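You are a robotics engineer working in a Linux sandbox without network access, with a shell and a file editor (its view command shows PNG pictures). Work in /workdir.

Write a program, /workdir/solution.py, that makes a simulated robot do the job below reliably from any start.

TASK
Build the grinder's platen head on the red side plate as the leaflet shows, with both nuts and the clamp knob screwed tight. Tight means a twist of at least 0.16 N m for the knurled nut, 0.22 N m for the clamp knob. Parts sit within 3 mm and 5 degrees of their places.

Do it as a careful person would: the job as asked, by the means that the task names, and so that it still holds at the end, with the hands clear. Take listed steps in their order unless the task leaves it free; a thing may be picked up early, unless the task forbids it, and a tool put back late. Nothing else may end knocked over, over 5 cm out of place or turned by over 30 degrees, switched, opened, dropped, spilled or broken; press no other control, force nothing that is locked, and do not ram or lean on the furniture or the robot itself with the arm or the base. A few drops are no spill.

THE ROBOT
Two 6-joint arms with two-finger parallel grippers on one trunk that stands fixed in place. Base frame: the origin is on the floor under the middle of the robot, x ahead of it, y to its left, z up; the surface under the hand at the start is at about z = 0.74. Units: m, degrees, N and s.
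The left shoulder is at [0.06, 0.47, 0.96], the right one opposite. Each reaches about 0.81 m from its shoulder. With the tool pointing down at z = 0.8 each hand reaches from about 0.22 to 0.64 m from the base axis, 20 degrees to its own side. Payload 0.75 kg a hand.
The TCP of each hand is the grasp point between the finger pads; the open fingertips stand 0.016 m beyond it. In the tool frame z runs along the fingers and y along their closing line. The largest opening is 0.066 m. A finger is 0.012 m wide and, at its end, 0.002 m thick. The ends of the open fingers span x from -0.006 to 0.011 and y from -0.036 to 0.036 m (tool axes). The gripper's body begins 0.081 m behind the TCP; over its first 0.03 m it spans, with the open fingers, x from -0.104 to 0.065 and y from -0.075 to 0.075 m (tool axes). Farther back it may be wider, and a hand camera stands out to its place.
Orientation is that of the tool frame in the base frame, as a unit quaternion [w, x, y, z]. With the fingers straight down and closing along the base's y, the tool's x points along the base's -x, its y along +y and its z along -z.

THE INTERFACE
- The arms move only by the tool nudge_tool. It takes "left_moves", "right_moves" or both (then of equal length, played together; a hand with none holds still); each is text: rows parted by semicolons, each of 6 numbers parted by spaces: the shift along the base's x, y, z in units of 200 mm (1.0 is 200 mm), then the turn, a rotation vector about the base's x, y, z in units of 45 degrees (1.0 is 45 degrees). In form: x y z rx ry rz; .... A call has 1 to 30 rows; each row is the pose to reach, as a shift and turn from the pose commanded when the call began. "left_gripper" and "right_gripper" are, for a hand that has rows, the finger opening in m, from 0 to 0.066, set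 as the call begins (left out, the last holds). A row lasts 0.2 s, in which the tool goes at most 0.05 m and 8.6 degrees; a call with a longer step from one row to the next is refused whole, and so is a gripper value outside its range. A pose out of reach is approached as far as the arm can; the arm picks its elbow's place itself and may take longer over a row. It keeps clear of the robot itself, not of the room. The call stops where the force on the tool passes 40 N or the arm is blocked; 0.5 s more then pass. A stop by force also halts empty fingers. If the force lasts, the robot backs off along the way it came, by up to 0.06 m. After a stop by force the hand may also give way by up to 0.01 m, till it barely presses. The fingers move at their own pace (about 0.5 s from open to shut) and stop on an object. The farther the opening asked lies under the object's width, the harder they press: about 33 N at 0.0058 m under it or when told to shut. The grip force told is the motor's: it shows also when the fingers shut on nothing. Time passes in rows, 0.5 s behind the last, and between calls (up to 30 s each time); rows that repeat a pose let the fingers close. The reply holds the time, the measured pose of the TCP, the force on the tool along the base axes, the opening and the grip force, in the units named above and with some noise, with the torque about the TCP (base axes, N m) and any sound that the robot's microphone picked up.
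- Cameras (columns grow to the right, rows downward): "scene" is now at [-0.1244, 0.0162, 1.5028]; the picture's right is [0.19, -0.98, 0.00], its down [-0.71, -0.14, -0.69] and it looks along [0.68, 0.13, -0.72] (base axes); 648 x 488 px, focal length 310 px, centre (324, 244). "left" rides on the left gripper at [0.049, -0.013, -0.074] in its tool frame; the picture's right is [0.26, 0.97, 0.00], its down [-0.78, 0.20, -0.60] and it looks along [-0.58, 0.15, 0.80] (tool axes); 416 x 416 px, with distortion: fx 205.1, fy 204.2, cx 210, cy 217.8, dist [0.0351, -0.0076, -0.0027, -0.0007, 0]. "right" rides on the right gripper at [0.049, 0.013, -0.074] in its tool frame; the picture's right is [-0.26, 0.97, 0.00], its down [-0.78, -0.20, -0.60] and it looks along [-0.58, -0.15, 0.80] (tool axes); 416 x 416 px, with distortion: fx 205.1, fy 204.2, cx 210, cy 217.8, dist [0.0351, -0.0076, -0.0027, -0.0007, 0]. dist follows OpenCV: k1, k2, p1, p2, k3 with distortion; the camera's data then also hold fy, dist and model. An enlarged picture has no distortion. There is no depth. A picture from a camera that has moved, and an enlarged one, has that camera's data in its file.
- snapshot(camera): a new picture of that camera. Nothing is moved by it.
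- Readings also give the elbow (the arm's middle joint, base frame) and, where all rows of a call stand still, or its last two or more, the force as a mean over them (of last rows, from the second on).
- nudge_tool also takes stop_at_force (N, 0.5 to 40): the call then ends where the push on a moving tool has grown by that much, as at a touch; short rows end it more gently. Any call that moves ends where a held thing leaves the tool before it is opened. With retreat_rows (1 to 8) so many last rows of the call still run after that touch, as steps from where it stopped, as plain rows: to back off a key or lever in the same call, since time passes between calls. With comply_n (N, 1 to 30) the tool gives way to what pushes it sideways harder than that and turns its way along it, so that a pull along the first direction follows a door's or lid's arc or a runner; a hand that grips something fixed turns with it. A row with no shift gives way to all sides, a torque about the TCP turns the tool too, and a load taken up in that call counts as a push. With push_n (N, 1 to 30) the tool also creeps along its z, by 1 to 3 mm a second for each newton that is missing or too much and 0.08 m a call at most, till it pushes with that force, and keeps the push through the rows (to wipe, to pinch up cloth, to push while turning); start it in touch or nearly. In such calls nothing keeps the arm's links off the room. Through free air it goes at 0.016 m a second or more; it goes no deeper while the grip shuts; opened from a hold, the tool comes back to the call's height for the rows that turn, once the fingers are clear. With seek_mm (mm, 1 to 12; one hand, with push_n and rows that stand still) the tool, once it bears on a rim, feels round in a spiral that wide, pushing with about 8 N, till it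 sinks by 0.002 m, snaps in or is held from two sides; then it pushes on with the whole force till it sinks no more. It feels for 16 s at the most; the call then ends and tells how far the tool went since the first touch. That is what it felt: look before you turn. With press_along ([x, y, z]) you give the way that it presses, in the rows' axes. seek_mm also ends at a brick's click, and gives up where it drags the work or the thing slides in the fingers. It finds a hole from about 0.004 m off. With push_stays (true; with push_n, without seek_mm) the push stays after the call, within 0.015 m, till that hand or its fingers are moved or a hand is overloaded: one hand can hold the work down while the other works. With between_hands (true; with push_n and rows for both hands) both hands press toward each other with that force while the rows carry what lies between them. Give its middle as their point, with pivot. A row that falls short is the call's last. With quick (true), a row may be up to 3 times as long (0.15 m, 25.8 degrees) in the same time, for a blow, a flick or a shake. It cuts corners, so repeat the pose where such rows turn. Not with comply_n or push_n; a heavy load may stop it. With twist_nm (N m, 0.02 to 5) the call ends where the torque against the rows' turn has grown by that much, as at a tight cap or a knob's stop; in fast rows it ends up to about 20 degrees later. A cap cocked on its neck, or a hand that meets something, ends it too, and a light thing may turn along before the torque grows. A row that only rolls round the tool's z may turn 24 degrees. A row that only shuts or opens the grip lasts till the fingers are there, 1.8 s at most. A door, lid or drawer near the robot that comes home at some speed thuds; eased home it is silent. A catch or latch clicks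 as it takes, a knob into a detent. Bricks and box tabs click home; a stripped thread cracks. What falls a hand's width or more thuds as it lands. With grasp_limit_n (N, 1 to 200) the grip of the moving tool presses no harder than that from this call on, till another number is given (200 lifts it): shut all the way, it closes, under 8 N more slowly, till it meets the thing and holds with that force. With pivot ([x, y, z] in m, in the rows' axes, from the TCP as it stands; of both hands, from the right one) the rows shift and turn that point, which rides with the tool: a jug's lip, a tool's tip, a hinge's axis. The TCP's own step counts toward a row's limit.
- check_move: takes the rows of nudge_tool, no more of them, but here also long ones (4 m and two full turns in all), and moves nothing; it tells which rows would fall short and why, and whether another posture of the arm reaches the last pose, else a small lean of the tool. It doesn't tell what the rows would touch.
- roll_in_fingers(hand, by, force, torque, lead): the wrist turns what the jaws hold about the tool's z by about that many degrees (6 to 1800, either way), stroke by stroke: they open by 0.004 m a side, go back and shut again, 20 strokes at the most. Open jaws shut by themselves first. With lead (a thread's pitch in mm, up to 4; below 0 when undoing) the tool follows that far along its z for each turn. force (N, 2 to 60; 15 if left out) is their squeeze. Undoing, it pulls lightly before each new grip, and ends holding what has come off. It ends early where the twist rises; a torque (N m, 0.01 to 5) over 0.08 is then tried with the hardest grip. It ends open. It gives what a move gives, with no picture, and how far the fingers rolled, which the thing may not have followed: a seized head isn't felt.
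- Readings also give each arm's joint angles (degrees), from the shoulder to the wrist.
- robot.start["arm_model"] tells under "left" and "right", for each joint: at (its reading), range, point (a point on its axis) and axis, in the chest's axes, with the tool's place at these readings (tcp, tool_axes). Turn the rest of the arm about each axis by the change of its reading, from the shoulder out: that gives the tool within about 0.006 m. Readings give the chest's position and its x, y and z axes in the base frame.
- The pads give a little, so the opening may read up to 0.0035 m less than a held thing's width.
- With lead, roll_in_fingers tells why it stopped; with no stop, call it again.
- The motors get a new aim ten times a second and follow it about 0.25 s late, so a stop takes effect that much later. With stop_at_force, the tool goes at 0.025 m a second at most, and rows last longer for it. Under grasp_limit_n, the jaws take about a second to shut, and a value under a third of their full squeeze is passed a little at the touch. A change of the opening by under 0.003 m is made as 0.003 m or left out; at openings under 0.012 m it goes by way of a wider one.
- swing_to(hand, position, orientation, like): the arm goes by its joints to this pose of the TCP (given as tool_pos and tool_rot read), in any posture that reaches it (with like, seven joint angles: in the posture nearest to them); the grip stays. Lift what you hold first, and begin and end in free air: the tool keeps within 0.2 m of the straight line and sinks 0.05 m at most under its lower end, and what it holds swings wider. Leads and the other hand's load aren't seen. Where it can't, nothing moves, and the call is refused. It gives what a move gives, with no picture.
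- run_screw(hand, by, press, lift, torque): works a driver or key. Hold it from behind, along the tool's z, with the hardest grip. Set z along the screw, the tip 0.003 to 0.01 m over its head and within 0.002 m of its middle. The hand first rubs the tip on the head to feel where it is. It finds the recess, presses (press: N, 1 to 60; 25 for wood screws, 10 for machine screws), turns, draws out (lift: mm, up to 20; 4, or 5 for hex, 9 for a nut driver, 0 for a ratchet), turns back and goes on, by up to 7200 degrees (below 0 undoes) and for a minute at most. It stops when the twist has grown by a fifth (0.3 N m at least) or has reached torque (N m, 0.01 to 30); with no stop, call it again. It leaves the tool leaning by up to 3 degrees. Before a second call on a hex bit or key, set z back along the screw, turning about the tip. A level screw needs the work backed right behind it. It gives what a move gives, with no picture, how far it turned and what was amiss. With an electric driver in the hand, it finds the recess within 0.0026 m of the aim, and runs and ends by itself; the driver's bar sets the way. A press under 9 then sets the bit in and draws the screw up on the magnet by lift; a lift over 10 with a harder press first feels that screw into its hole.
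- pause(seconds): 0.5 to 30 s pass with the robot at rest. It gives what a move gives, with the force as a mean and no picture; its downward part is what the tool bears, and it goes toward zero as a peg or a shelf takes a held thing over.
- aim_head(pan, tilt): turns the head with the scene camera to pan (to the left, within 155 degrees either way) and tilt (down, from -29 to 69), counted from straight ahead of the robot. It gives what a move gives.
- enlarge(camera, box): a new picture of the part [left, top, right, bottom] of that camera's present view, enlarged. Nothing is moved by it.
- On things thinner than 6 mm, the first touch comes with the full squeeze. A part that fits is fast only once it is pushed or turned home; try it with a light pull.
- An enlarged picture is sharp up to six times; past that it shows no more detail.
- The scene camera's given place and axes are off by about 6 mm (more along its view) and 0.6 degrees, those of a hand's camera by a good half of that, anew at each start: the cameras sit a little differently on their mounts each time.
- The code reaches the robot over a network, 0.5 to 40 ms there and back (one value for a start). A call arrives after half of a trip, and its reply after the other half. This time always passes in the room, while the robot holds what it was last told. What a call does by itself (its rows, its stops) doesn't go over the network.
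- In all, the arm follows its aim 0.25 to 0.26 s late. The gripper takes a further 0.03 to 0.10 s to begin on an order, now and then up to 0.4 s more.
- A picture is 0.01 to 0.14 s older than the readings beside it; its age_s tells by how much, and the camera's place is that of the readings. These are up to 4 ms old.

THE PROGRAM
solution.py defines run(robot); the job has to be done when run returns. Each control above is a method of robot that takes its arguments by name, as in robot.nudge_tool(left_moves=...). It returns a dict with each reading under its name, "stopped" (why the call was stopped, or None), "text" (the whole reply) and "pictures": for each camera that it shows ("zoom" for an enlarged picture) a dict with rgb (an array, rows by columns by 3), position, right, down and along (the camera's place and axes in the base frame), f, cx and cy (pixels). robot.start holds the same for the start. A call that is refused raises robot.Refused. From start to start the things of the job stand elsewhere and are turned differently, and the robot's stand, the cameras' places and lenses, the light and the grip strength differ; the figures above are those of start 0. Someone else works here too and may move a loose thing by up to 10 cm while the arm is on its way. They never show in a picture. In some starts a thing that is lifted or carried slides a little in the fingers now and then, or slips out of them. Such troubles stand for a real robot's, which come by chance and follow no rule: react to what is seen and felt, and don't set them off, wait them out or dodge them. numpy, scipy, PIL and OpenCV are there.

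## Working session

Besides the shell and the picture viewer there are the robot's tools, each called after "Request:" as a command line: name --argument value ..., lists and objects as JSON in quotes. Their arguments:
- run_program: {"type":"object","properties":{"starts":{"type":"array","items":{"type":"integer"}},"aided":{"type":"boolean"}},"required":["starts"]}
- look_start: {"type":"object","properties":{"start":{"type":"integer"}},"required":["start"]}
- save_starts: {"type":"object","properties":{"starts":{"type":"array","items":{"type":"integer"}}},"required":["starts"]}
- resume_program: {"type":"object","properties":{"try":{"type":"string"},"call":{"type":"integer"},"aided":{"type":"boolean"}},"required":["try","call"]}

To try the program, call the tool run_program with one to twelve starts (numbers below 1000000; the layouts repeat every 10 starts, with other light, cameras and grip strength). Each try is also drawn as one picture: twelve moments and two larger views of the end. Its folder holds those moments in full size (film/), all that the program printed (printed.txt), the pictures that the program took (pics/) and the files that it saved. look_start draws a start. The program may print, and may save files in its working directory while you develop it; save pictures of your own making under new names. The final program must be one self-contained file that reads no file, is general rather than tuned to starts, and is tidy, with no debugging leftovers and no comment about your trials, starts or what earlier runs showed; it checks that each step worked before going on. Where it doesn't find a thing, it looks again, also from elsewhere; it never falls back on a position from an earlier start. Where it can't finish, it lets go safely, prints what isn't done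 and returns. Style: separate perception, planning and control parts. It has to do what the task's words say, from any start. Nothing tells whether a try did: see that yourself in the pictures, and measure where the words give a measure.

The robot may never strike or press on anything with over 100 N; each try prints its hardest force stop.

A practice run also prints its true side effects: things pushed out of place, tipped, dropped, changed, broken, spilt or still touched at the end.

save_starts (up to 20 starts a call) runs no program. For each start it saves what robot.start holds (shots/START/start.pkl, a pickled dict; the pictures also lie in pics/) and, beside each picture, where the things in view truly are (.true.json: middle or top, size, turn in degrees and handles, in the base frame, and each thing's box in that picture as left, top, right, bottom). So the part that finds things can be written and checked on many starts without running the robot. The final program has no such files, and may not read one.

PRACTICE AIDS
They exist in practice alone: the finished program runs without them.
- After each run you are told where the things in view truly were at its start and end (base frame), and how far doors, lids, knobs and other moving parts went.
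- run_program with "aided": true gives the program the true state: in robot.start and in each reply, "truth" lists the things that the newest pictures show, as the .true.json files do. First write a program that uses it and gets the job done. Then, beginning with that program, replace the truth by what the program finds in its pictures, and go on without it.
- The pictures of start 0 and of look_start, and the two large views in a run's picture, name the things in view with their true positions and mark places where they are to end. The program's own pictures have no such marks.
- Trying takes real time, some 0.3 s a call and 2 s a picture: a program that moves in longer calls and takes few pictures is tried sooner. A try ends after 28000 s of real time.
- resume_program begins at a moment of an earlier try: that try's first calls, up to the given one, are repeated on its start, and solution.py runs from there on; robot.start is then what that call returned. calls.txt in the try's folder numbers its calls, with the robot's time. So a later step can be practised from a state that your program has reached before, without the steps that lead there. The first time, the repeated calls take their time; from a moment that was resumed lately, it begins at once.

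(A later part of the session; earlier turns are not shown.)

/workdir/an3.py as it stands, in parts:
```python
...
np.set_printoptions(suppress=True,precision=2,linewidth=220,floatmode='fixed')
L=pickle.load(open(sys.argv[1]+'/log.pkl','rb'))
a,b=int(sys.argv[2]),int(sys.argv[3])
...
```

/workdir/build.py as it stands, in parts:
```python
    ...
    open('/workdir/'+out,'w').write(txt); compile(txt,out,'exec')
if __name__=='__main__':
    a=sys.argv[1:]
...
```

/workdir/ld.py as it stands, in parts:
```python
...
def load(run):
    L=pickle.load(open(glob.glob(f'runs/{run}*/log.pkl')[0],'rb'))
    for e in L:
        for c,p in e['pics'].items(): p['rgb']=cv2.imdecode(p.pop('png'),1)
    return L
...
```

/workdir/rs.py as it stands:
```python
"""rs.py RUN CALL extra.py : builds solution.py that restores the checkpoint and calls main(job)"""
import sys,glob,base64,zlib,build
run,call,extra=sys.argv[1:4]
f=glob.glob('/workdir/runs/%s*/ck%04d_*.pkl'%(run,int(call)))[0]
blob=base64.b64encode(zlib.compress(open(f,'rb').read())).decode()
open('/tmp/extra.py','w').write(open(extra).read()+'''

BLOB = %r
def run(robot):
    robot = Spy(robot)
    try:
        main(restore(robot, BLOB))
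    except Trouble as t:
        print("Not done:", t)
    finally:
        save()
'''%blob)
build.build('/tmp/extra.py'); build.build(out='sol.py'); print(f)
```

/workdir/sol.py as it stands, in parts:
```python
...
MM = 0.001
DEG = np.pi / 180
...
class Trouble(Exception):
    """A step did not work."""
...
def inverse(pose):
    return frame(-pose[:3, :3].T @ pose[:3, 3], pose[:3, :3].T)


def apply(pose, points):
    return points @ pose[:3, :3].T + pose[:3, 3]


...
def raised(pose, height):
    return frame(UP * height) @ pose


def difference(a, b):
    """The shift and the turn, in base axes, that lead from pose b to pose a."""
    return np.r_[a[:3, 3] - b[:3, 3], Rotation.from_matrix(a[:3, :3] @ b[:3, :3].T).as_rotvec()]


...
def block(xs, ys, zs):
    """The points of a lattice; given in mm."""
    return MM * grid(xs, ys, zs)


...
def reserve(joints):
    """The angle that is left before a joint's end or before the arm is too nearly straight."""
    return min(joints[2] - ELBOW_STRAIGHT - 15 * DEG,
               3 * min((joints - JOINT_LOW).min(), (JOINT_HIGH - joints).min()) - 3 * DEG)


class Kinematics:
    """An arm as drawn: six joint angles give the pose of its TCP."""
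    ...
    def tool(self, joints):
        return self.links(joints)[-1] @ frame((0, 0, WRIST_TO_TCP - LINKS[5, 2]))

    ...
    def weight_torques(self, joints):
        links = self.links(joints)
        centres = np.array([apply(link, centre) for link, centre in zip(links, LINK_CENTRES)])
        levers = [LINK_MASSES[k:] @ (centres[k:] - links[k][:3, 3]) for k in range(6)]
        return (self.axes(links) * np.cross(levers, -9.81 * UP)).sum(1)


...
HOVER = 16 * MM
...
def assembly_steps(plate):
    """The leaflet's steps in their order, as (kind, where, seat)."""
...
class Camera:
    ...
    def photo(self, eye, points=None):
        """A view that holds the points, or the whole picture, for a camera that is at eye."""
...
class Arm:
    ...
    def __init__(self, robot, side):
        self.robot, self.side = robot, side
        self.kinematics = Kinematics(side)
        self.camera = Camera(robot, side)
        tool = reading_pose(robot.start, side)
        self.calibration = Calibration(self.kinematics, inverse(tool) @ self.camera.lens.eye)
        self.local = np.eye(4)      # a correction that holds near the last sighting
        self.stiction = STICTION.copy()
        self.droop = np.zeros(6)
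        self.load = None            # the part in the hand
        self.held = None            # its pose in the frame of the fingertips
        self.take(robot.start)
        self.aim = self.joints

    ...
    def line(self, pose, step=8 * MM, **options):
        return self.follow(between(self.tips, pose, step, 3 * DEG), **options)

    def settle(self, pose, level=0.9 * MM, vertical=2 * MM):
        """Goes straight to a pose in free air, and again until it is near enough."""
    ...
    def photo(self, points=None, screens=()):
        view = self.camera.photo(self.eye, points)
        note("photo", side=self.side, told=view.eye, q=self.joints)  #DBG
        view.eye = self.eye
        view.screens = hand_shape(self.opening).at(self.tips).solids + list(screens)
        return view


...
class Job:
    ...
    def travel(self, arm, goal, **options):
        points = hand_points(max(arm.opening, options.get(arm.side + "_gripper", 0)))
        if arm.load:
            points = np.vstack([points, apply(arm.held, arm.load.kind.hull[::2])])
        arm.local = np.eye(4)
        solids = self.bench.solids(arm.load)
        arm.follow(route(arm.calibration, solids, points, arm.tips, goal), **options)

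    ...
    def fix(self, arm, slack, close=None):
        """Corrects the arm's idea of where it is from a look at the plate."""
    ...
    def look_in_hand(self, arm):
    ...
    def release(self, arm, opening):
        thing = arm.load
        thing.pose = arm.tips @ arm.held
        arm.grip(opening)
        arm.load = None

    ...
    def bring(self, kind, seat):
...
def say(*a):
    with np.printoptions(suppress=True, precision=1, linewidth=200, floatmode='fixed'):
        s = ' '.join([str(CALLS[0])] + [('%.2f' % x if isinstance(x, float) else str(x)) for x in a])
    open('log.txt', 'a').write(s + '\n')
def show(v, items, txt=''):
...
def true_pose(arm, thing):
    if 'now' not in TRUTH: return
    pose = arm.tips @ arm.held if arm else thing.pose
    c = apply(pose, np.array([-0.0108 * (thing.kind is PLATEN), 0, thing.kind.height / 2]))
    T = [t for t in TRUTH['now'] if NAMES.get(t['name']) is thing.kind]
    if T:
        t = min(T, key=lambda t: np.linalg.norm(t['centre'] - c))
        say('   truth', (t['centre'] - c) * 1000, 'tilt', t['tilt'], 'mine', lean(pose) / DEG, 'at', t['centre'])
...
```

```bash
cd /workdir && cat > an4.py <<'EOF'
import pickle,sys,numpy as np
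from sol import *
np.set_printoptions(suppress=True,precision=1,linewidth=220,floatmode='fixed')
L=pickle.load(open(sys.argv[1]+'/log.pkl','rb'))
a,b=int(sys.argv[2]),int(sys.argv[3])
for e in L:
    if e['what']=='follow' and a<=e['call']<=b and e['side']==sys.argv[4]:
        K=Kinematics(e['side'])
        d=difference(K.tool(e['q']),K.tool(e['aim']))
        print(e['call'],e['n'],int(e['free']),'q',e['q']/DEG,'q-aim',(e['q']-e['aim'])/DEG,'res %.0f'%(reserve(e['aim'])/DEG),d[:3]*1000,d[3:]/DEG,e['reply']['text'][:60].replace('\n',' '))
EOF
python3 an4.py runs/014_start3 1 142 left| cut -c1-220
```

```text
13 16 1 q [36.2  7.1 94.4  0.1 73.5 -0.4] q-aim [ 0.1  0.9  0.6  0.1  0.1 -0.4] res 67 [-2.7  0.6 -9.9] [ 0.9  1.3 -0.5] clock: 23.4 left_tool_pos: [0.389, 0.2292, 0.9915] left_tool
18 14 1 q [41.2 14.8 89.7 -1.9 76.2 57.8] q-aim [ 0.1  1.3  0.4 -0.1  0.2  0.1] res 63 [ -2.0   1.3 -11.3] [ 1.3  1.3 -0.0] clock: 30.8 left_tool_pos: [0.3821, 0.1967, 0.9599] left_too
20 23 1 q [ 30.5  13.9  90.4  -1.6  75.9 -52.8] q-aim [ 0.0  0.6  0.9 -0.1 -0.1  0.0] res 63 [-3.0  1.9 -8.6] [ 0.7  1.1 -0.0] clock: 36.8 left_tool_pos: [0.4248, 0.2617, 0.9635] left_too
22 14 1 q [ 36.2   0.6 115.4  -2.6  38.9   3.3] q-aim [ 0.1  0.6  0.5 -0.2  0.2 -0.0] res 89 [-2.8  2.0 -7.6] [ 0.9  0.9 -0.2] clock: 40.9 left_tool_pos: [0.3997, 0.2281, 0.9468] left_too
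24 11 1 q [ 36.2   4.8 107.1  -2.2  76.7   3.1] q-aim [ 0.0  0.7  0.8  0.0  0.0 -0.2] res 80 [-3.9  2.4 -7.9] [ 0.9  1.3 -0.2] clock: 44.5 left_tool_pos: [0.3329, 0.2791, 0.9448] left_too
26 8 1 q [ 36.0   1.9 123.8  -2.3  54.3   3.1] q-aim [-0.1  0.5  0.5 -0.2  0.1 -0.0] res 97 [-2.5  3.2 -4.7] [ 0.7  0.7 -0.0] clock: 47.5 left_tool_pos: [0.3173, 0.2914, 0.8829] left_too
28 15 1 q [-22.2 -27.2 122.5  -2.1  84.7 -19.2] q-aim [ 0.1 -0.0  0.5 -0.0  0.2  0.0] res 96 [-2.4 -1.3 -2.7] [-0.2  0.7 -0.1] clock: 51.9 left_tool_pos: [0.256, 0.558, 1.0267] left_tool_
45 18 1 q [20.9 32.2 91.2 -2.3 56.7  3.0] q-aim [ 0.2  1.2  0.1 -0.1  0.1 -0.1] res 65 [ -3.8  -0.3 -10.1] [ 0.6  1.2 -0.4] clock: 92.5 left_tool_pos: [0.4927, 0.3121, 0.8174] left_too
47 3 1 q [20.4 34.5 92.6 -2.1 53.8  3.0] q-aim [-0.1  1.2  0.5  0.1  0.4 -0.0] res 66 [ -7.5   3.1 -12.1] [0.7 2.0 0.1] clock: 94.3 left_tool_pos: [0.4886, 0.3166, 0.7925] left_too
48 1 1 q [20.4 34.6 92.6 -2.3 53.3  3.0] q-aim [-0.1  1.3  0.4 -0.2 -0.0  0.0] res 66 [ -5.5   3.3 -12.2] [ 0.7  1.5 -0.0] clock: 95.7 left_tool_pos: [0.4906, 0.3166, 0.7925] left_too
49 1 1 q [20.4 34.5 92.6 -2.0 53.1  2.9] q-aim [-0.1  1.3  0.5  0.1 -0.2 -0.1] res 66 [ -5.5   2.3 -12.2] [0.5 1.5 0.0] clock: 97.0 left_tool_pos: [0.4907, 0.3154, 0.7929] left_too
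51 1 1 q [20.7 34.8 92.7 -2.2 53.1  2.9] q-aim [ 0.2  1.1  0.5 -0.1  0.3 -0.0] res 66 [ -7.6   1.6 -11.3] [ 0.7  1.8 -0.2] clock: 98.4 left_tool_pos: [0.4885, 0.3147, 0.79] left_tool_
52 1 1 q [20.5 34.8 92.4 -2.1 53.0  2.9] q-aim [ 0.0  1.1  0.1  0.0  0.2 -0.0] res 66 [-4.6  1.4 -9.8] [ 0.5  1.4 -0.1] clock: 99.8 left_tool_pos: [0.4917, 0.3146, 0.7914] left_too
53 1 1 q [20.5 34.8 92.7 -2.4 52.6  2.9] q-aim [ 0.0  1.2  0.5 -0.2 -0.2 -0.0] res 66 [ -5.2   2.5 -11.1] [ 0.7  1.3 -0.2] clock: 101.1 left_tool_pos: [0.4908, 0.3158, 0.79] left_tool
54 2 1 q [20.5 36.1 93.0 -2.1 51.4  2.9] q-aim [ 0.0  1.0  0.5  0.0  0.3 -0.0] res 66 [ -7.2   2.3 -10.1] [ 0.6  1.7 -0.1] clock: 102.7 left_tool_pos: [0.489, 0.3155, 0.7786] left_too
56 6 0 q [20.5 33.4 92.6 -2.0 54.9  2.9] q-aim [ 0.0  1.9  0.8  0.1  0.2 -0.0] res 66 [-10.5   3.3 -19.0] [0.9 2.8 0.0] clock: 106.2 left_tool_pos: [0.488, 0.3159, 0.8023] left_too
58 18 1 q [34.0 35.4 64.6 -2.0 80.1  3.3] q-aim [ 0.2  1.1  0.6 -0.1  0.0  0.2] res 38 [ -3.7   0.3 -13.0] [ 1.0  1.4 -0.0] clock: 111.1 left_tool_pos: [0.493, 0.1868, 0.9186] left_too
62 2 1 q [33.9 35.5 66.5 -2.2 77.9  3.3] q-aim [ 0.1  1.1  0.5 -0.0 -0.0 -0.0] res 40 [ -2.7   1.2 -12.7] [ 0.9  1.3 -0.1] clock: 113.0 left_tool_pos: [0.4928, 0.1882, 0.9076] left_to
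63 1 1 q [33.9 35.6 67.0 -2.2 77.9  3.3] q-aim [ 0.0  1.2  1.0 -0.1 -0.1 -0.0] res 40 [ -4.3   2.8 -15.5] [ 1.2  1.7 -0.1] clock: 114.4 left_tool_pos: [0.4911, 0.1898, 0.9046] left_to
64 1 1 q [33.9 35.5 66.5 -2.2 78.3  3.3] q-aim [ 0.1  1.1  0.5 -0.0  0.3 -0.0] res 40 [ -3.7   1.9 -12.9] [ 1.1  1.6 -0.1] clock: 115.7 left_tool_pos: [0.4921, 0.1891, 0.9078] left_to
65 5 0 q [33.8 36.0 67.9 -2.3 75.9  3.3] q-aim [ 0.0  0.4  0.5 -0.1 -0.2 -0.0] res 41 [-1.5  1.2 -5.5] [ 0.5  0.4 -0.1] clock: 117.5 left_tool_pos: [0.4932, 0.189, 0.896] left_tool
66 14 0 q [33.9 42.0 72.8 -2.3 65.5  3.4] q-aim [ 0.1  0.6 -0.2 -0.2  0.7  0.1] res 47 [-2.6  1.2 -4.2] [ 0.8  0.8 -0.1] clock: 121.0 left_tool_pos: [0.4926, 0.1882, 0.8175] left_to
68 10 1 q [33.9 35.8 65.1 -2.4 79.1  3.3] q-aim [ 0.1  1.6  0.2 -0.0  0.1 -0.1] res 39 [ -2.2   1.0 -15.4] [ 1.1  1.5 -0.2] clock: 125.8 left_tool_pos: [0.4948, 0.1874, 0.9122] left_to
70 21 1 q [ 17.9  14.7 126.6  -1.9  17.5   2.8] q-aim [ 0.0  1.1  0.2 -0.8  0.6  0.9] res 100 [-5.7  2.8 -9.3] [0.7 1.7 0.2] clock: 131.7 left_tool_pos: [0.435, 0.3506, 0.8149] left_too
72 3 1 q [ 17.9  18.2 127.5   0.1  12.9   0.6] q-aim [ 0.1  1.0  0.4  0.6  0.4 -0.5] res 101 [-6.8  1.1 -8.8] [ 0.4  1.7 -0.1] clock: 133.5 left_tool_pos: [0.4333, 0.3491, 0.7926] left_to
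73 1 1 q [ 17.9  18.0 127.4  -1.6  12.7   2.3] q-aim [ 0.1  0.8  0.3 -1.1  0.3  1.1] res 101 [-5.2  2.2 -7.1] [0.6 1.3 0.1] clock: 134.8 left_tool_pos: [0.435, 0.35, 0.7945] left_tool_
75 1 1 q [ 17.7  18.9 127.5  -1.3  12.1   1.8] q-aim [-0.1  1.0  0.3 -1.0  0.4  0.9] res 101 [-5.8  3.3 -8.5] [0.7 1.5 0.1] clock: 136.3 left_tool_pos: [0.4343, 0.3514, 0.7889] left_to
76 1 1 q [ 17.8  18.7 127.5   0.5  12.0   0.2] q-aim [-0.0  0.8  0.3  0.7  0.3 -0.7] res 101 [-5.0  1.3 -6.9] [ 0.3  1.3 -0.0] clock: 137.6 left_tool_pos: [0.4351, 0.3492, 0.7907] left_to
77 1 1 q [ 17.9  18.9 127.5  -0.4  11.8   1.6] q-aim [ 0.1  1.0  0.3 -0.1  0.1  0.7] res 101 [-5.1  1.0 -8.0] [0.2 1.3 0.4] clock: 139.0 left_tool_pos: [0.4349, 0.3489, 0.7894] left_to
78 1 1 q [ 17.8  18.6 127.5   0.1  11.9   0.2] q-aim [-0.0  0.7  0.3  0.4  0.2 -0.7] res 101 [-4.9  1.6 -6.7] [ 0.4  1.1 -0.3] clock: 140.3 left_tool_pos: [0.4353, 0.3495, 0.7909] left_to
79 1 1 q [ 17.9  18.9 127.5  -1.0  12.0   1.3] q-aim [ 0.0  1.0  0.3 -0.7  0.2  0.4] res 101 [-5.7  2.3 -8.6] [ 0.7  1.4 -0.2] clock: 141.7 left_tool_pos: [0.4341, 0.3502, 0.7887] left_to
80 2 1 q [ 17.9  20.7 127.7   0.2   9.6   0.7] q-aim [ 0.0  0.9  0.4  0.0 -0.2  0.2] res 101 [-5.0  1.5 -7.7] [0.2 1.1 0.2] clock: 143.2 left_tool_pos: [0.4349, 0.3491, 0.7787] left_to
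82 6 0 q [ 17.8  16.3 127.6  -0.3  14.1   1.4] q-aim [ 0.0  1.4  0.8 -0.1 -0.2  0.2] res 101 [ -8.6   2.5 -13.1] [0.6 1.9 0.1] clock: 146.7 left_tool_pos: [0.4343, 0.3498, 0.8038] left_to
84 25 1 q [47.8 45.0 50.3 -1.9 62.7  3.3] q-aim [ 0.3  0.7  1.9 -0.1 -0.4 -0.1] res 22 [ -6.0   2.6 -19.8] [ 1.8  1.4 -0.4] clock: 153.2 left_tool_pos: [0.4863, 0.0087, 0.9179] left_to
88 2 1 q [47.6 45.1 52.0 -1.7 60.5  3.3] q-aim [ 0.1  0.9  1.4 -0.1 -0.1 -0.1] res 24 [ -4.5   3.7 -18.7] [ 1.7  1.4 -0.2] clock: 155.1 left_tool_pos: [0.4871, 0.0094, 0.9072] left_to
89 1 1 q [47.6 45.4 51.7 -1.8 60.7  3.4] q-aim [ 0.1  1.0  1.1 -0.1  0.0 -0.0] res 24 [ -3.8   3.6 -18.8] [ 1.7  1.4 -0.1] clock: 156.4 left_tool_pos: [0.4876, 0.0091, 0.9068] left_to
90 1 1 q [47.7 45.3 51.5 -1.6 60.7  3.4] q-aim [ 0.1  0.9  1.0  0.1  0.1 -0.0] res 24 [ -4.0   2.8 -17.0] [ 1.5  1.4 -0.1] clock: 157.8 left_tool_pos: [0.4874, 0.0082, 0.9085] left_to
91 1 1 q [47.6 45.5 51.5 -1.7 60.9  3.5] q-aim [ 0.0  1.1  1.0 -0.0  0.2  0.0] res 24 [ -3.8   3.7 -18.6] [1.7 1.5 0.0] clock: 159.2 left_tool_pos: [0.488, 0.0093, 0.9065] left_too
92 4 0 q [47.5 46.1 51.7 -1.4 59.5  3.5] q-aim [ 0.0  0.4 -0.4  0.3  0.8  0.0] res 26 [-1.5  0.5 -3.3] [0.4 0.7 0.1] clock: 160.7 left_tool_pos: [0.4898, 0.0069, 0.9001] left_to
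93 15 0 q [47.6 51.3 56.5 -1.8 47.3  3.4] q-aim [-0.1  0.4 -1.3 -0.2 -0.5  0.2] res 32 [ 6.0 -3.9  4.6] [-1.0 -1.0  0.2] clock: 164.5 left_tool_pos: [0.4958, -0.0003, 0.8281] left_t
95 9 1 q [47.6 43.7 56.0 -2.5 51.8  4.2] q-aim [ 0.1 -1.5  7.3 -0.6 -6.7  0.8] res 23 [ -3.4   3.8 -22.2] [-0.6 -0.7  0.3] clock: 169.8 left_tool_pos: [0.4971, 0.0007, 0.9099] left_to
97 24 1 q [ 10.1  25.2 104.5  -2.3  47.5   3.5] q-aim [ 0.1 -0.8  3.7 -0.2 -4.7  0.7] res 75 [-6.6  0.9 -9.0] [-0.3 -1.8  0.4] clock: 176.8 left_tool_pos: [0.4766, 0.4017, 0.815] left_too
99 3 1 q [ 10.1  28.1 105.5  -2.6  44.0   3.4] q-aim [ 0.1 -0.5  3.9 -0.5 -4.9  0.8] res 75 [ -8.3   1.4 -11.0] [-0.0 -1.6  0.2] clock: 178.7 left_tool_pos: [0.4743, 0.4025, 0.7904] left_to
100 1 1 q [ 10.0  28.1 105.2  -2.3  44.3   3.1] q-aim [ 0.1 -0.5  3.6 -0.3 -4.6  0.5] res 75 [ -7.7   1.2 -10.2] [-0.2 -1.5  0.1] clock: 180.1 left_tool_pos: [0.475, 0.4024, 0.791] left_tool
101 1 1 q [ 10.0  28.4 105.1  -2.3  44.0   3.1] q-aim [ 0.1 -0.3  3.6 -0.3 -5.0  0.6] res 75 [ -6.4   1.0 -11.2] [-0.2 -1.8  0.2] clock: 181.4 left_tool_pos: [0.4763, 0.4022, 0.7898] left_to
102 1 1 q [ 10.0  28.4 105.1  -2.3  43.9   3.1] q-aim [ 0.1 -0.4  3.6 -0.4 -5.1  0.6] res 75 [ -6.1   1.0 -10.9] [-0.2 -1.9  0.1] clock: 182.8 left_tool_pos: [0.4767, 0.4022, 0.7899] left_to
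103 1 1 q [ 10.0  28.4 105.1  -2.4  44.2   3.0] q-aim [ 0.1 -0.4  3.7 -0.5 -4.9  0.6] res 75 [ -7.4   1.4 -11.1] [-0.1 -1.6  0.0] clock: 184.1 left_tool_pos: [0.4754, 0.4025, 0.7894] left_to
104 1 1 q [ 10.0  28.6 105.0  -2.2  44.2   2.5] q-aim [ 0.1 -0.3  3.7 -0.3 -5.0  0.1] res 75 [ -7.7   1.0 -12.1] [-0.2 -1.5 -0.3] clock: 185.4 left_tool_pos: [0.4751, 0.4019, 0.7882] left_to
105 1 1 q [ 10.0  28.6 105.0  -2.3  44.3   3.0] q-aim [ 0.1 -0.4  3.7 -0.4 -4.9  0.6] res 75 [ -7.4   1.5 -11.5] [-0.1 -1.6  0.1] clock: 186.8 left_tool_pos: [0.4754, 0.4023, 0.7886] left_to
107 1 1 q [ 10.0  29.3 104.9  -2.3  43.4   2.7] q-aim [ 0.1 -0.2  3.6 -0.4 -5.2  0.3] res 75 [ -6.2   1.1 -11.7] [-0.2 -1.8 -0.2] clock: 188.2 left_tool_pos: [0.4765, 0.4019, 0.7837] left_to
108 1 1 q [ 10.0  29.3 104.9  -2.3  43.7   3.2] q-aim [ 0.0 -0.3  3.6 -0.4 -4.9  0.8] res 75 [ -7.1   1.5 -11.3] [-0.1 -1.7  0.3] clock: 189.6 left_tool_pos: [0.4756, 0.4023, 0.784] left_too
109 1 1 q [ 10.0  29.7 104.5  -2.4  43.7   3.2] q-aim [ 0.1 -0.0  3.3 -0.5 -5.0  0.8] res 75 [ -5.6   1.0 -12.5] [-0.1 -1.7  0.2] clock: 190.9 left_tool_pos: [0.4771, 0.402, 0.7826] left_too
110 1 1 q [ 10.0  29.6 104.5  -2.4  43.9   2.9] q-aim [ 0.1 -0.1  3.3 -0.6 -4.9  0.6] res 75 [ -6.2   1.6 -12.4] [ 0.0 -1.6 -0.0] clock: 192.3 left_tool_pos: [0.4766, 0.4022, 0.7827] left_to
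111 1 1 q [ 10.0  29.7 104.5  -2.2  43.9   2.9] q-aim [ 0.1 -0.1  3.4 -0.4 -5.0  0.6] res 75 [ -6.1   1.2 -12.3] [-0.1 -1.7  0.1] clock: 193.6 left_tool_pos: [0.4768, 0.4017, 0.7827] left_to
112 1 1 q [ 10.1  29.6 104.5  -2.3  43.7   2.9] q-aim [ 0.1 -0.1  3.4 -0.5 -5.2  0.6] res 75 [ -5.1   1.1 -12.1] [-0.1 -2.0  0.1] clock: 195.0 left_tool_pos: [0.4779, 0.4015, 0.783] left_too
113 1 1 q [ 10.1  29.7 104.4  -2.0  44.3   2.9] q-aim [ 0.1 -0.1  3.4 -0.2 -4.7  0.7] res 75 [ -7.1   1.0 -12.5] [-0.2 -1.4  0.3] clock: 196.3 left_tool_pos: [0.476, 0.4012, 0.7826] left_too
114 1 1 q [ 10.1  31.2 104.4  -2.2  42.7   2.9] q-aim [ 0.1 -0.1  3.3 -0.4 -4.7  0.7] res 75 [ -6.8   1.2 -11.9] [-0.1 -1.5  0.2] clock: 197.7 left_tool_pos: [0.4765, 0.4013, 0.7716] left_to
115 1 1 q [ 10.1  31.3 104.3  -2.3  42.7   2.9] q-aim [ 0.1  0.0  3.3 -0.5 -4.8  0.7] res 75 [ -6.6   1.4 -12.4] [-0.1 -1.5  0.2] clock: 199.0 left_tool_pos: [0.4769, 0.4014, 0.7712] left_to
116 1 1 q [ 10.1  31.3 104.3  -2.1  42.3   2.9] q-aim [ 0.1 -0.0  3.3 -0.3 -5.2  0.7] res 75 [ -5.3   0.6 -12.1] [-0.2 -1.9  0.2] clock: 200.4 left_tool_pos: [0.4784, 0.4008, 0.7718] left_to
117 1 1 q [ 10.1  31.4 104.2  -2.1  42.6   2.9] q-aim [ 0.1  0.1  3.3 -0.4 -4.9  0.7] res 75 [ -6.1   0.9 -12.9] [-0.2 -1.6  0.2] clock: 201.7 left_tool_pos: [0.4778, 0.4008, 0.7712] left_to
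118 1 1 q [ 10.0  30.1 104.1  -2.4  42.6   2.4] q-aim [ 0.0 -1.2  3.2 -0.6 -5.0  0.3] res 75 [-1.6  1.1 -3.3] [-0.2 -3.0 -0.3] clock: 203.1 left_tool_pos: [0.4826, 0.4013, 0.7811] left_to
119 2 1 q [ 10.1  31.3 104.1  -2.1  42.5   2.8] q-aim [ 0.1 -0.1  3.3 -0.4 -5.1  0.6] res 75 [ -5.4   0.6 -11.9] [-0.2 -1.9  0.1] clock: 204.6 left_tool_pos: [0.4788, 0.4007, 0.7723] left_to
120 1 1 q [ 10.1  31.3 104.1  -2.1  43.0   2.8] q-aim [ 0.1 -0.1  3.3 -0.3 -4.7  0.6] res 75 [ -7.0   0.8 -12.0] [-0.1 -1.5  0.1] clock: 206.0 left_tool_pos: [0.4774, 0.4009, 0.7723] left_to
121 1 1 q [ 10.1  31.4 104.0  -2.4  42.7   2.8] q-aim [ 0.1 -0.0  3.3 -0.6 -5.1  0.6] res 74 [ -5.3   1.2 -12.3] [-0.0 -1.9 -0.1] clock: 207.3 left_tool_pos: [0.4793, 0.4014, 0.7722] left_to
123 6 0 q [ 10.0  27.0 104.6  -2.0  43.1   2.9] q-aim [ 0.1  0.1  3.9 -0.5 -5.1  0.7] res 74 [ -8.9   1.6 -16.4] [ 0.0 -1.1  0.2] clock: 210.8 left_tool_pos: [0.4862, 0.3993, 0.8019] left_to
125 20 1 q [34.4 33.5 71.0 -2.6 71.8  3.9] q-aim [ 0.4 -0.9  5.9 -0.3 -5.6  0.7] res 39 [ -6.9   1.1 -21.6] [-0.3 -0.7  0.1] clock: 216.3 left_tool_pos: [0.4927, 0.1841, 0.903] left_too
129 1 1 q [34.2 34.2 71.0 -2.6 70.8  3.4] q-aim [ 0.3 -1.1  5.1 -0.3 -5.4  0.3] res 40 [ -4.1   0.8 -15.4] [-0.6 -1.3 -0.2] clock: 218.0 left_tool_pos: [0.4962, 0.1837, 0.8973] left_to
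130 1 1 q [34.2 34.5 71.0 -2.7 70.8  3.4] q-aim [ 0.2 -0.9  5.2 -0.4 -5.4  0.3] res 40 [ -4.4   1.6 -17.8] [-0.4 -1.1 -0.2] clock: 219.3 left_tool_pos: [0.4961, 0.1847, 0.8946] left_to
131 1 1 q [34.2 34.4 71.1 -2.7 70.7  3.5] q-aim [ 0.2 -1.0  5.3 -0.4 -5.6  0.4] res 40 [ -4.4   1.6 -17.7] [-0.5 -1.2 -0.2] clock: 220.8 left_tool_pos: [0.4961, 0.1848, 0.8945] left_to
132 1 1 q [34.2 34.8 70.9 -2.8 70.9  3.6] q-aim [ 0.3 -0.7  5.2 -0.5 -5.4  0.5] res 40 [ -4.7   1.8 -19.9] [-0.2 -1.0 -0.2] clock: 222.1 left_tool_pos: [0.4959, 0.1852, 0.8921] left_to
133 2 1 q [34.0 34.8 70.9 -2.7 70.9  3.6] q-aim [ 0.1 -0.7  5.2 -0.3 -5.5  0.4] res 39 [ -4.3   2.4 -20.2] [-0.3 -0.9 -0.0] clock: 223.7 left_tool_pos: [0.4964, 0.1858, 0.8915] left_to
134 2 1 q [34.0 34.8 71.1 -2.6 70.6  3.6] q-aim [ 0.1 -0.8  5.5 -0.3 -5.8  0.5] res 39 [ -4.2   2.2 -20.5] [-0.5 -1.1  0.0] clock: 225.2 left_tool_pos: [0.4964, 0.1855, 0.891] left_too
135 2 1 q [34.0 34.9 70.8 -2.6 71.1  3.6] q-aim [ 0.1 -0.8  5.3 -0.2 -5.4  0.5] res 39 [ -4.4   2.6 -19.8] [-0.4 -0.8  0.1] clock: 226.8 left_tool_pos: [0.4962, 0.1859, 0.8914] left_to
136 1 0 q [34.0 35.4 71.2 -2.6 70.2  3.6] q-aim [-0.1 -2.4  5.5 -0.2 -5.0  0.1] res 39 [-4.5  4.6 -5.5] [-1.0 -1.6 -0.1] clock: 227.8 left_tool_pos: [0.4967, 0.1855, 0.885] left_too
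137 11 0 q [34.1 39.6 76.5 -2.8 60.0  3.8] q-aim [-0.0 -3.2  4.3 -0.4 -4.9  0.2] res 46 [1.0 0.5 9.1] [-2.0 -3.3 -0.1] clock: 230.7 left_tool_pos: [0.4956, 0.1854, 0.8222] left_to
139 11 1 q [34.1 31.5 71.1 -2.8 71.4  3.6] q-aim [ 0.2 -2.2  5.0 -0.4 -5.3  0.4] res 40 [-2.6  0.8 -5.3] [-1.2 -2.2 -0.1] clock: 235.6 left_tool_pos: [0.4965, 0.1856, 0.9202] left_to
141 20 1 q [  2.7  23.2 115.3  -1.3  19.0   1.9] q-aim [-0.1  0.6  3.8 -0.6 -5.2  0.6] res 85 [-11.3   1.7 -16.9] [ 0.1 -0.8  0.2] clock: 241.7 left_tool_pos: [0.5079, 0.4505, 0.8032] left_to
```

```bash
cd /workdir && grep -n "TEXT\|STOPPED" runs/014_start*/log.txt | head; grep -v truth runs/014_start3/log.txt | awk '$1>=80 && $1<=100' | cut -c1-170; sed -n 90,99p runs/014_start3/calls.txt; python3 - <<'EOF'
import pickle
L=pickle.load(open('/workdir/runs/014_start3/log.pkl','rb'))
for e in L:
    if e['what']=='follow' and e['call'] in (93,95): print(e['reply']['text'][:900]); print()
EOF
```

```text
runs/014_start3/log.txt:47:94 TEXT left hand out of reach, approached as far as the arm can: row 1 (row 1: the arm can't take that pose from this posture; short by 0.0 m and 4.0 degrees)
80  at grasp [ 0.9 -0.2  0.2]
81  gripped 18.40 33.00 [ 0.5 -0.1  0.2]
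83  look spacer 1.00 98 [-0.4  0.0 -0.1] [ 0.2  0.2 -0.0]
85  look spacer 1.00 90 [-0.0  0.0 -0.0] [ 0.1  0.1 -0.0]
87  fix 0.96 406 [ 1.2  0.3 -0.5] [0.2 0.0 0.1]
91  at entry [-0.7  0.7  0.3]
92  entered [ 1.3 -1.8  5.0]
93  down [ 8.5 -8.4 11.4] [5.2, -5.0, 4.7]
94 TEXT left hand out of reach, approached as far as the arm can: row 1 (row 1: the arm can't take that pose from this posture; short by 0.0 m and 4.0 degrees)
96  look spacer 1.00 113 [-0.2  1.0  1.2] [ 0.0 -0.0  0.0]
96 CARRY bearing left cost 0.00 tilt 0.00 from [478.5 394.4 757.0] -10.24 to [494.3 180.9 808.0] -33.65
98  look bearing 0.91 297 [-0.8  0.8  1.8] [-0.0  0.0  0.0]
90 157.8 s nudge_tool
91 159.2 s nudge_tool
92 160.7 s nudge_tool
93 164.5 s nudge_tool
94 166.7 s nudge_tool
95 169.8 s nudge_tool
96 169.9 s enlarge
97 176.8 s nudge_tool
98 176.8 s enlarge
99 178.7 s nudge_tool
clock: 164.5
left_tool_pos: [0.4958, -0.0003, 0.8281]
left_tool_rot: [0.201, 0.375, 0.902, -0.081]
left_ft_force: [5.2, -5.0, 4.7]
left_ft_torque: [0.03, 0.14, 0.05]
left_opening: 0.0155
left_gripper_force: 32.7
left_joint angles: [47.6, 51.3, 0.0, 56.5, -1.8, 47.3, 3.4]
left_elbow: [0.2431, 0.2701, 1.101]
right_tool_pos: [0.2648, -0.5374, 1.029]
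right_tool_rot: [0.007, -0.003, 1.0, 0.024]
right_ft_force: [-0.7, 0.1, 0.3]
right_ft_torque: [0.02, 0.01, 0.01]
right_opening: 0.0659
right_gripper_force: 0.1
right_joint angles: [-20.8, -26.9, 0.0, 121.9, 2.8, 85.3, -21.5]
right_elbow: [-0.017, -0.4411, 1.254]
left joints allow a turn about the tool's z of: [170.0, -170.0]
chest position: [0.0002, -0.0002, 0.96]
chest axes: [[1.0, 0.0, -0.0001], [0.0, 1.0, 0.0002], [0.0001, -0.0002, 1.0]]
head pan, tilt: [0.0, 46.0]

clock: 169.8
left_tool_pos: [0.4971, 0.0007, 0.9099]
left_tool_rot: [0.23, 0.367, 0.897, -0.09]
left_ft_force: [-2.6, 2.1, -1.1]
left_ft_torque: [0.04, -0.01, 0.0]
left_opening: 0.0335
left_gripper_force: 0.1
left_joint angles: [47.6, 43.7, 0.0, 56.0, -2.5, 51.8, 4.2]
left_elbow: [0.2289, 0.2848, 1.136]
right_tool_pos: [0.2648, -0.5374, 1.029]
right_tool_rot: [0.007, -0.003, 1.0, 0.024]
right_ft_force: [0.7, 0.0, -0.7]
right_ft_torque: [0.02, 0.01, 0.01]
right_opening: 0.0659
right_gripper_force: 0.1
right_joint angles: [-20.8, -26.9, 0.0, 121.9, 2.8, 85.3, -21.5]
right_elbow: [-0.017, -0.4411, 1.254]
left joints allow a turn about the tool's z of: [180.0, -170.0]
chest position: [0.0001, 0.0, 0.96]
chest axes: [[1.0, 0.0, 0.0], [0.0, 1.0, 0.0], [0.0, 0.0, 1.0]]
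head pan, tilt: [0.0, 46.0]
```

```bash
cd /workdir && cat > an5.py <<'EOF'
import pickle,sys,numpy as np
from sol import *
import matplotlib; matplotlib.use('Agg')
import matplotlib.pyplot as plt
EOF
python3 an5.py; cat > an5.py <<'EOF'
import pickle,sys,numpy as np,cv2
from sol import *
np.set_printoptions(suppress=True,precision=2,linewidth=220,floatmode='fixed')
def plot(panels,name,W=420,H=300,cols=3):
    rows=(len(panels)+cols-1)//cols
    im=np.full((rows*H,cols*W,3),255,np.uint8)
    for k,(title,xs,ys,cs) in enumerate(panels):
        ox,oy=(k%cols)*W,(k//cols)*H
        xs,ys=np.array(xs),np.array(ys)
        if not len(xs): continue
        x0,x1,y0,y1=xs.min()-1e-3,xs.max()+1e-3,ys.min()-1e-3,ys.max()+1e-3
        P=lambda x,y:(int(ox+40+(x-x0)/(x1-x0)*(W-50)),int(oy+H-20-(y-y0)/(y1-y0)*(H-40)))
        for t in np.linspace(0,1,5):
            cv2.line(im,P(x0,y0+t*(y1-y0)),P(x1,y0+t*(y1-y0)),(220,220,220)); cv2.putText(im,'%.1f'%(y0+t*(y1-y0)),(ox+2,P(x0,y0+t*(y1-y0))[1]+4),0,.4,(0,0,0))
            cv2.putText(im,'%.1f'%(x0+t*(x1-x0)),(P(x0+t*(x1-x0),y0)[0]-18,oy+H-4),0,.4,(0,0,0))
        for x,y,c in zip(xs,ys,cs): cv2.circle(im,P(x,y),2,c,-1)
        cv2.putText(im,title,(ox+45,oy+14),0,.5,(0,0,0))
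    cv2.imwrite(name,im)
if __name__=='__main__':
  pan=[]
  for run,side,lim in (('014_start0','left',999),('014_start0','right',999),('014_start3','right',999),('014_start3','left',92)):
    L=pickle.load(open('runs/'+run+'/log.pkl','rb')); K=Kinematics(side)
    for j in (1,2,4):
        xs,ys,cs=[],[],[]
        for e in L:
            if e['what']=='follow' and e['side']==side and e['call']<lim and e['ways'][j]!=0 and (e['q'][j]-e['start'][j])*e['ways'][j]>0.5*DEG:
                comp=e['aim']+e['ways']*e['stiction']*e['free']
                xs.append(K.weight_torques(e['q'])[j]); ys.append((e['q'][j]-comp[j])/DEG)
                cs.append(((0,0,255) if e['free'] else (200,150,255)) if e['ways'][j]>0 else ((255,0,0) if e['free'] else (255,200,100)))
        pan.append(('%s %s j%d'%(run,side,j),xs,ys,cs))
  plot(pan,'pics/fr.png')
EOF
python3 an5.py
```

```text
Traceback (most recent call last):
  File "/workdir/an5.py", line 3, in <module>
    import matplotlib; matplotlib.use('Agg')
    ^^^^^^^^^^^^^^^^^
ModuleNotFoundError: No module named 'matplotlib'
```

View /workdir/pics/fr.png

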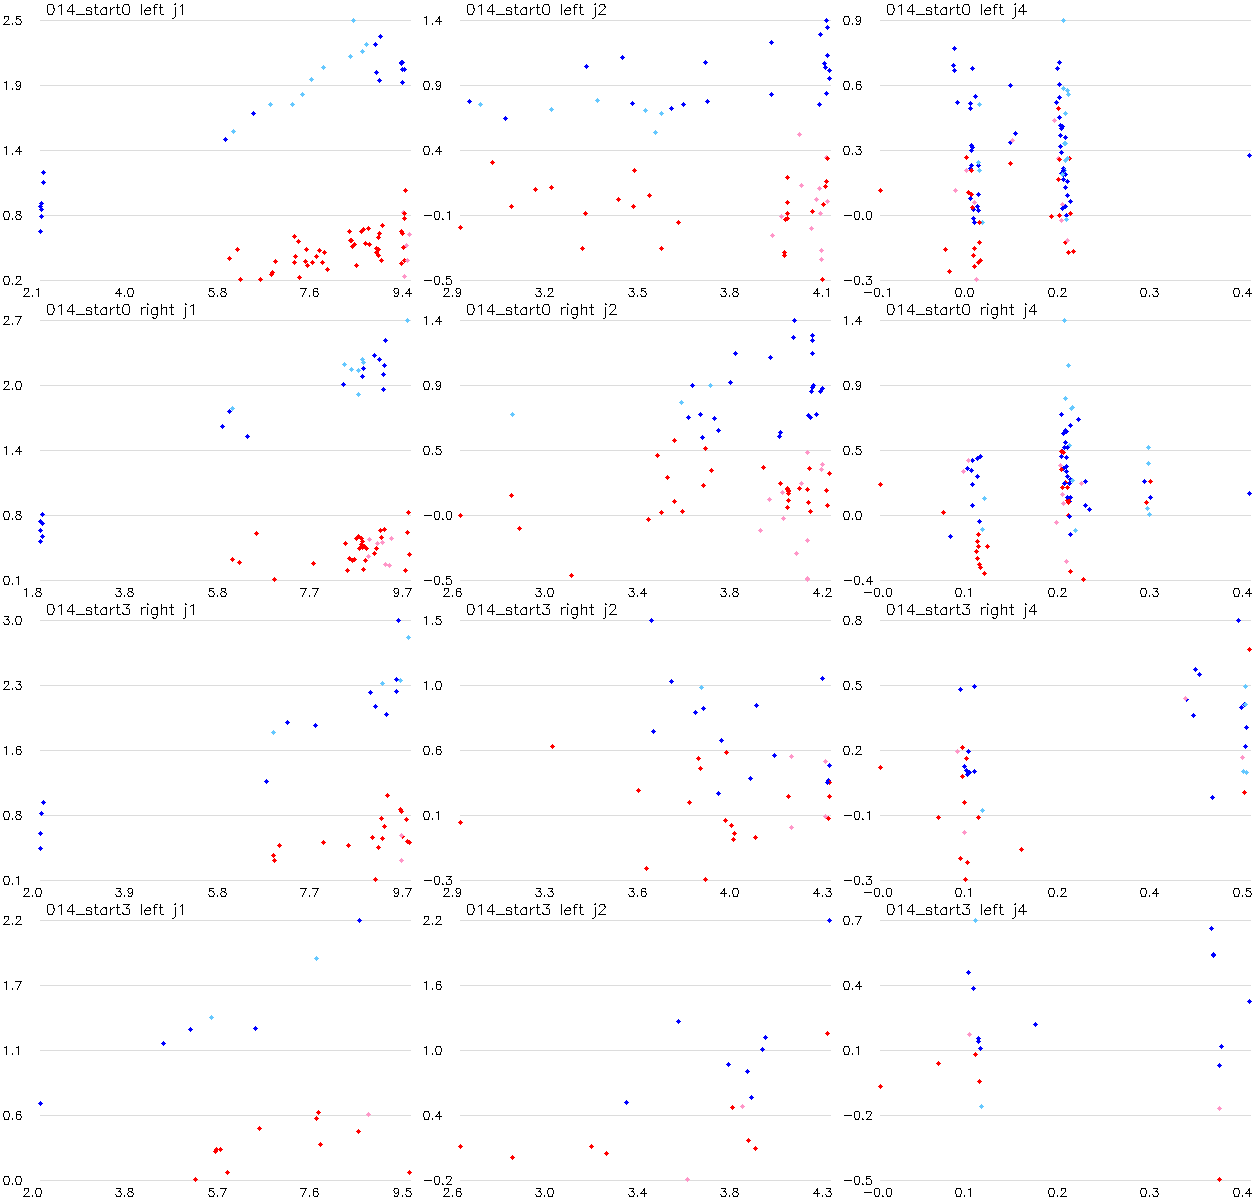

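```bash
cd /workdir && awk '$1>=69 && $1<=96' runs/014_start3/log.txt | cut -c1-170; cat mont.py | head -20; ls runs/014_start3/v00[6-9]*; python3 mont.py pics/m.png 3 runs/014_start3/v0083* runs/014_start3/v0085* runs/014_start3/v0087* runs/014_start3/v0096*
```

```text
69  look spacer 0.97 85 [ 0.6 -0.4  1.6] [-0.0  0.0 -0.0]
69    truth [-4.3  9.1  0.0] tilt 0 mine 0.00 at [0.49, 0.19, 0.802]
69 CARRY spacer left cost 16.72 tilt 22.00 from [442.1 344.4 757.0] -18.19 to [493.7   0.9 796.0] -47.25
71  look spacer 1.00 104 [-0.6  0.9  1.1] [0.0 0.0 0.0]
74  look spacer 1.00 168 [-0.1  0.2  0.0] [-0.0  0.0  0.0]
80  at grasp [ 0.9 -0.2  0.2]
81  gripped 18.40 33.00 [ 0.5 -0.1  0.2]
83  look spacer 1.00 98 [-0.4  0.0 -0.1] [ 0.2  0.2 -0.0]
83    truth [-3.6  7.5 -1.0] tilt 0 mine 0.13 at [0.437, 0.353, 0.788]
85  look spacer 1.00 90 [-0.0  0.0 -0.0] [ 0.1  0.1 -0.0]
85    truth [-2.0  9.3 -0.5] tilt 0 mine 0.10 at [0.488, 0.01, 0.903]
87  fix 0.96 406 [ 1.2  0.3 -0.5] [0.2 0.0 0.1]
91  at entry [-0.7  0.7  0.3]
91    truth [-3.0  8.4 -0.5] tilt 0 mine 0.16 at [0.49, 0.01, 0.891]
92  entered [ 1.3 -1.8  5.0]
93  down [ 8.5 -8.4 11.4] [5.2, -5.0, 4.7]
94 TEXT left hand out of reach, approached as far as the arm can: row 1 (row 1: the arm can't take that pose from this posture; short by 0.0 m and 4.0 degrees)
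96  look spacer 1.00 113 [-0.2  1.0  1.2] [ 0.0 -0.0  0.0]
96    truth [-3.7  9.1  0.0] tilt 0 mine 0.00 at [0.49, 0.01, 0.802]
96 CARRY bearing left cost 0.00 tilt 0.00 from [478.5 394.4 757.0] -10.24 to [494.3 180.9 808.0] -33.65
import sys,cv2,numpy as np
def mont(files,cols,scale=1.0,out='/tmp/a.png',label=True):
    ims=[]
    for f in files:
        im=cv2.imread(f) if isinstance(f,str) else f.copy()
        if scale!=1: im=cv2.resize(im,None,fx=scale,fy=scale,interpolation=cv2.INTER_AREA if scale<1 else cv2.INTER_CUBIC)
        if label and isinstance(f,str): cv2.putText(im,f.replace('runs/','').replace('pics/','')[-28:],(2,12),0,0.4,(0,255,255),1)
        ims.append(im)
    h=max(i.shape[0] for i in ims); w=max(i.shape[1] for i in ims)
    R=(len(ims)+cols-1)//cols
    W=np.zeros((R*h,cols*w,3),np.uint8)
    for k,im in enumerate(ims):
        W[(k//cols)*h:(k//cols)*h+im.shape[0],(k%cols)*w:(k%cols)*w+im.shape[1]]=im
    cv2.imwrite(out,W)
if __name__=='__main__':
    mont(sys.argv[4:],int(sys.argv[2]),float(sys.argv[3]),sys.argv[1])
runs/014_start3/v0061_fix.jpg
runs/014_start3/v0069_part.jpg
runs/014_start3/v0071_part.jpg
runs/014_start3/v0074_part.jpg
runs/014_start3/v0083_part.jpg
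runs/014_start3/v0085_part.jpg
runs/014_start3/v0087_fix.jpg
runs/014_start3/v0096_part.jpg
runs/014_start3/v0098_part.jpgTraceback (most recent call last):
  File "/workdir/mont.py", line 16, in <module>
    mont(sys.argv[4:],int(sys.argv[2]),float(sys.argv[3]),sys.argv[1])
                                       ~~~~~^^^^^^^^^^^^^
ValueError: could not convert string to float: 'runs/014_start3/v0083_part.jpg'
```

```bash
cd /workdir && ls runs/014_start3/ck* && cat > x3.py <<'EOF'
def main(job):
    kind, where, seat = assembly_steps(job.bench.plate)[1]
    def put(arm, carry, seat):
        thing = arm.load
        def hand_at(height):
            return raised(carry.goal, height) @ inverse(arm.held)
        job.travel(arm, hand_at(seat.entry + HOVER))
        job.look_in_hand(arm)
        job.fix(arm, 4 * MM, apply(seat.pose, block((-35, 35), (-35, 35), (-10, seat.entry / MM))))
        arm.settle(hand_at(seat.entry + 4 * MM))
        for h in np.r_[seat.entry - 7 * MM, np.arange(0.07, -0.001, -0.01)]:
            arm.line(hand_at(h), 3 * MM, free=False)
            say('h', h * 1000, difference(arm.tips, hand_at(h))[:3] * 1000, difference(arm.tips, hand_at(h))[3:] / DEG, (arm.joints - arm.aim) / DEG, arm.opening * 1000, arm.reply[arm.side + '_ft_force'])
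            v = arm.photo(apply(arm.tips, block((-25, 25), (-30, 30), (-25, 15))))
            show(v, [], 'h')
            true_pose(arm, thing)
        job.release(arm, carry.opening)
        say('rel', (arm.joints - arm.aim) / DEG)
        raise Trouble('x')
    job.put = put
    job.bring(kind, seat)
EOF
python3 rs.py 014_start3 69 x3.py
```

```text
runs/014_start3/ck0043_spacer.pkl
runs/014_start3/ck0069_spacer.pkl
runs/014_start3/ck0096_bearing.pkl
runs/014_start3/ck0140_bearing.pkl
runs/014_start3/ck0184_sleeve.pkl
runs/014_start3/ck0232_sleeve.pkl
runs/014_start3/ck0257_blackwheel.pkl
runs/014_start3/ck0306_bluewheel.pkl
runs/014_start3/ck0337_bearing.pkl
runs/014_start3/ck0377_bearing.pkl
runs/014_start3/ck0421_washer.pkl
runs/014_start3/ck0465_washer.pkl
runs/014_start3/ck0509_end.pkl
/workdir/runs/014_start3/ck0069_spacer.pkl
```

Request:
resume_program --try "014_start3" --call 69 --aided true

```text
start 3: the program ran to its end; ended at 173 s after 37 calls; force stops 0; side effects: none; picture: runs/015_start3/film.png
truly, at the start (base frame, m): short spacer middle [0.437, 0.353, 0.763], turned -126.0 degrees; sealed bearing middle [0.51, 0.454, 0.762], turned -126.0 degrees; distance sleeve middle [0.532, -0.072, 0.775], turned -118.0 degrees; rubber tyred wheel middle [0.414, -0.253, 0.764], turned -57.0 degrees; sealed bearing middle [0.56, 0.417, 0.762], turned -126.0 degrees; thrust washer middle [0.61, 0.381, 0.759], turned -126.0 degrees; short spacer middle [0.487, 0.317, 0.763], turned -126.0 degrees; sealed bearing middle [0.474, 0.404, 0.762], turned -126.0 degrees; distance sleeve middle [0.504, -0.127, 0.775], turned -118.0 degrees; blue idler wheel middle [0.658, -0.241, 0.764], turned -77.0 degrees; sealed bearing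 middle [0.524, 0.367, 0.762], turned -126.0 degrees; thrust washer middle [0.574, 0.331, 0.759], turned -126.0 degrees; flat platen middle [0.628, -0.129, 0.772], turned -97.0 degrees; knurled nut middle [0.478, -0.044, 0.764], turned -118.0 degrees; knurled nut middle [0.449, -0.098, 0.764], turned -118.0 degrees; clamp knob middle [0.538, 0.281, 0.795], turned -126.0 degrees
truly, at the end (base frame, m): short spacer middle [0.49, 0.01, 0.802], turned -153.0 degrees; distance sleeve middle [0.532, -0.072, 0.775], turned -118.0 degrees; rubber tyred wheel middle [0.414, -0.253, 0.764], turned -57.0 degrees; thrust washer middle [0.61, 0.381, 0.759], turned -126.0 degrees; short spacer middle [0.49, 0.19, 0.802], turned -139.0 degrees; sealed bearing middle [0.474, 0.404, 0.762], turned -126.0 degrees; distance sleeve middle [0.504, -0.127, 0.775], turned -118.0 degrees; blue idler wheel middle [0.658, -0.241, 0.764], turned -77.0 degrees; sealed bearing middle [0.524, 0.367, 0.762], turned -126.0 degrees; thrust washer middle [0.574, 0.331, 0.759], turned -126.0 degrees; flat platen middle [0.628, -0.129, 0.772], turned -97.0 degrees; knurled nut middle [0.478, -0.044, 0.764], turned -118.0 degrees; knurled nut middle [0.449, -0.098, 0.764], turned -118.0 degrees; clamp knob middle [0.538, 0.281, 0.795], turned -126.0 degrees; sleeve board middle [0.491, -0.085, 0.754], turned -118.0 degrees; bearing board middle [0.524, 0.367, 0.755], turned -126.0 degrees
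Not done: x
```

```bash
cd /workdir && cut -c1-200 runs/015_start3/log.txt; python3 mont.py pics/m.png 3 1 runs/015_start3/v*_h.jpg
```

```text
69 CARRY spacer left cost 16.72 tilt 22.00 from [442.1 344.4 757.0] -18.19 to [493.7   0.9 796.0] -47.25
71  look spacer 0.99 102 [-0.5  0.8  1.1] [ 0.0  0.0 -0.0]
75  look spacer 1.00 169 [-0.3  0.3 -0.1] [-0.0  0.0 -0.0]
77  at grasp [ 0.8 -0.1  0.8]
78  gripped 18.40 33.30 [ 0.6 -0.5  0.8]
80  look spacer 1.00 98 [-0.3 -0.4  0.2] [ 0.1  0.1 -0.0]
80    truth [-4.1  7.4 -1.1] tilt 0 mine 0.23 at [0.437, 0.352, 0.789]
82  look spacer 1.00 91 [-0.0  0.0 -0.0] [ 0.1  0.2 -0.0]
82    truth [-2.3  9.3 -0.5] tilt 0 mine 0.27 at [0.489, 0.009, 0.906]
84  fix 0.97 411 [ 1.2  0.1 -0.6] [0.1 0.1 0.1]
88 h 78.20 [ 0.1 -0.8  0.7] [-0.2  0.0 -0.0] [ 0.1  0.8 -0.0  0.1  0.4 -0.2] 18.40 [-0.3, -0.2, 1.7]
89    truth [-3.7  8.9  0.1] tilt 0 mine 0.18 at [0.49, 0.009, 0.881]
90 h 70.00 [-0.2 -0.2  0.2] [-0.1  0.0 -0.0] [0.1 0.7 0.2 0.1 0.3 0.1] 18.40 [0.4, 0.0, 1.6]
91    truth [-3.4  8.4 -0.2] tilt 0 mine 0.12 at [0.49, 0.009, 0.872]
92 h 60.00 [ 0.4 -0.1  2.4] [-0.2 -0.1  0.0] [0.1 0.5 0.1 0.1 0.4 0.1] 18.40 [1.9, -1.0, 1.7]
93    truth [-4.0  9.2 -0.4] tilt 6 mine 0.23 at [0.49, 0.01, 0.864]
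94 h 50.00 [0.2 0.0 7.0] [-0.1 -0.4 -0.1] [-0.1  0.1  0.0 -0.2  0.8  0.2] 18.40 [-3.1, 2.6, 6.2]
95    truth [-3.9  9.1  0.0] tilt 6 mine 0.37 at [0.49, 0.01, 0.859]
96 h 40.00 [ 0.4 -0.1  6.5] [-0.3 -0.2  0.1] [ 0.0  0.2  0.1 -0.2  0.7  0.2] 18.40 [-3.1, 2.9, 6.8]
97    truth [-4.1  9.2  0.5] tilt 6 mine 0.34 at [0.49, 0.01, 0.849]
98 h 30.00 [0.3 0.0 7.7] [-0.4 -0.2  0.1] [ 0.1 -0.1  0.3 -0.0  0.6  0.1] 18.40 [-5.4, 3.4, 5.9]
99    truth [-4.0  9.1  0.3] tilt 6 mine 0.47 at [0.49, 0.01, 0.84]
100 h 20.00 [0.4 0.1 6.5] [-0.2 -0.1  0.1] [-0.1  0.2  0.0 -0.0  0.9  0.1] 18.40 [-4.4, 5.0, 7.5]
101    truth [-4.1  9.0 -0.5] tilt 6 mine 0.22 at [0.49, 0.01, 0.828]
102 h 10.00 [0.2 0.2 5.8] [-0.1 -0.3 -0.1] [ 0.1  0.1  0.3 -0.2  0.6  0.4] 18.40 [-3.1, 3.3, 6.7]
103    truth [-3.9  8.9  0.2] tilt 5 mine 0.28 at [0.49, 0.01, 0.818]
104 h 0.00 [0.0 0.1 5.1] [-0.4 -0.2 -0.0] [ 0.1  0.1  0.6 -0.0  0.3  0.0] 18.40 [-3.1, 1.6, 5.3]
105    truth [-3.7  9.0 -0.1] tilt 5 mine 0.39 at [0.49, 0.01, 0.807]
106 rel [-0.0  0.1  0.6  0.1 -0.0  0.0]
```

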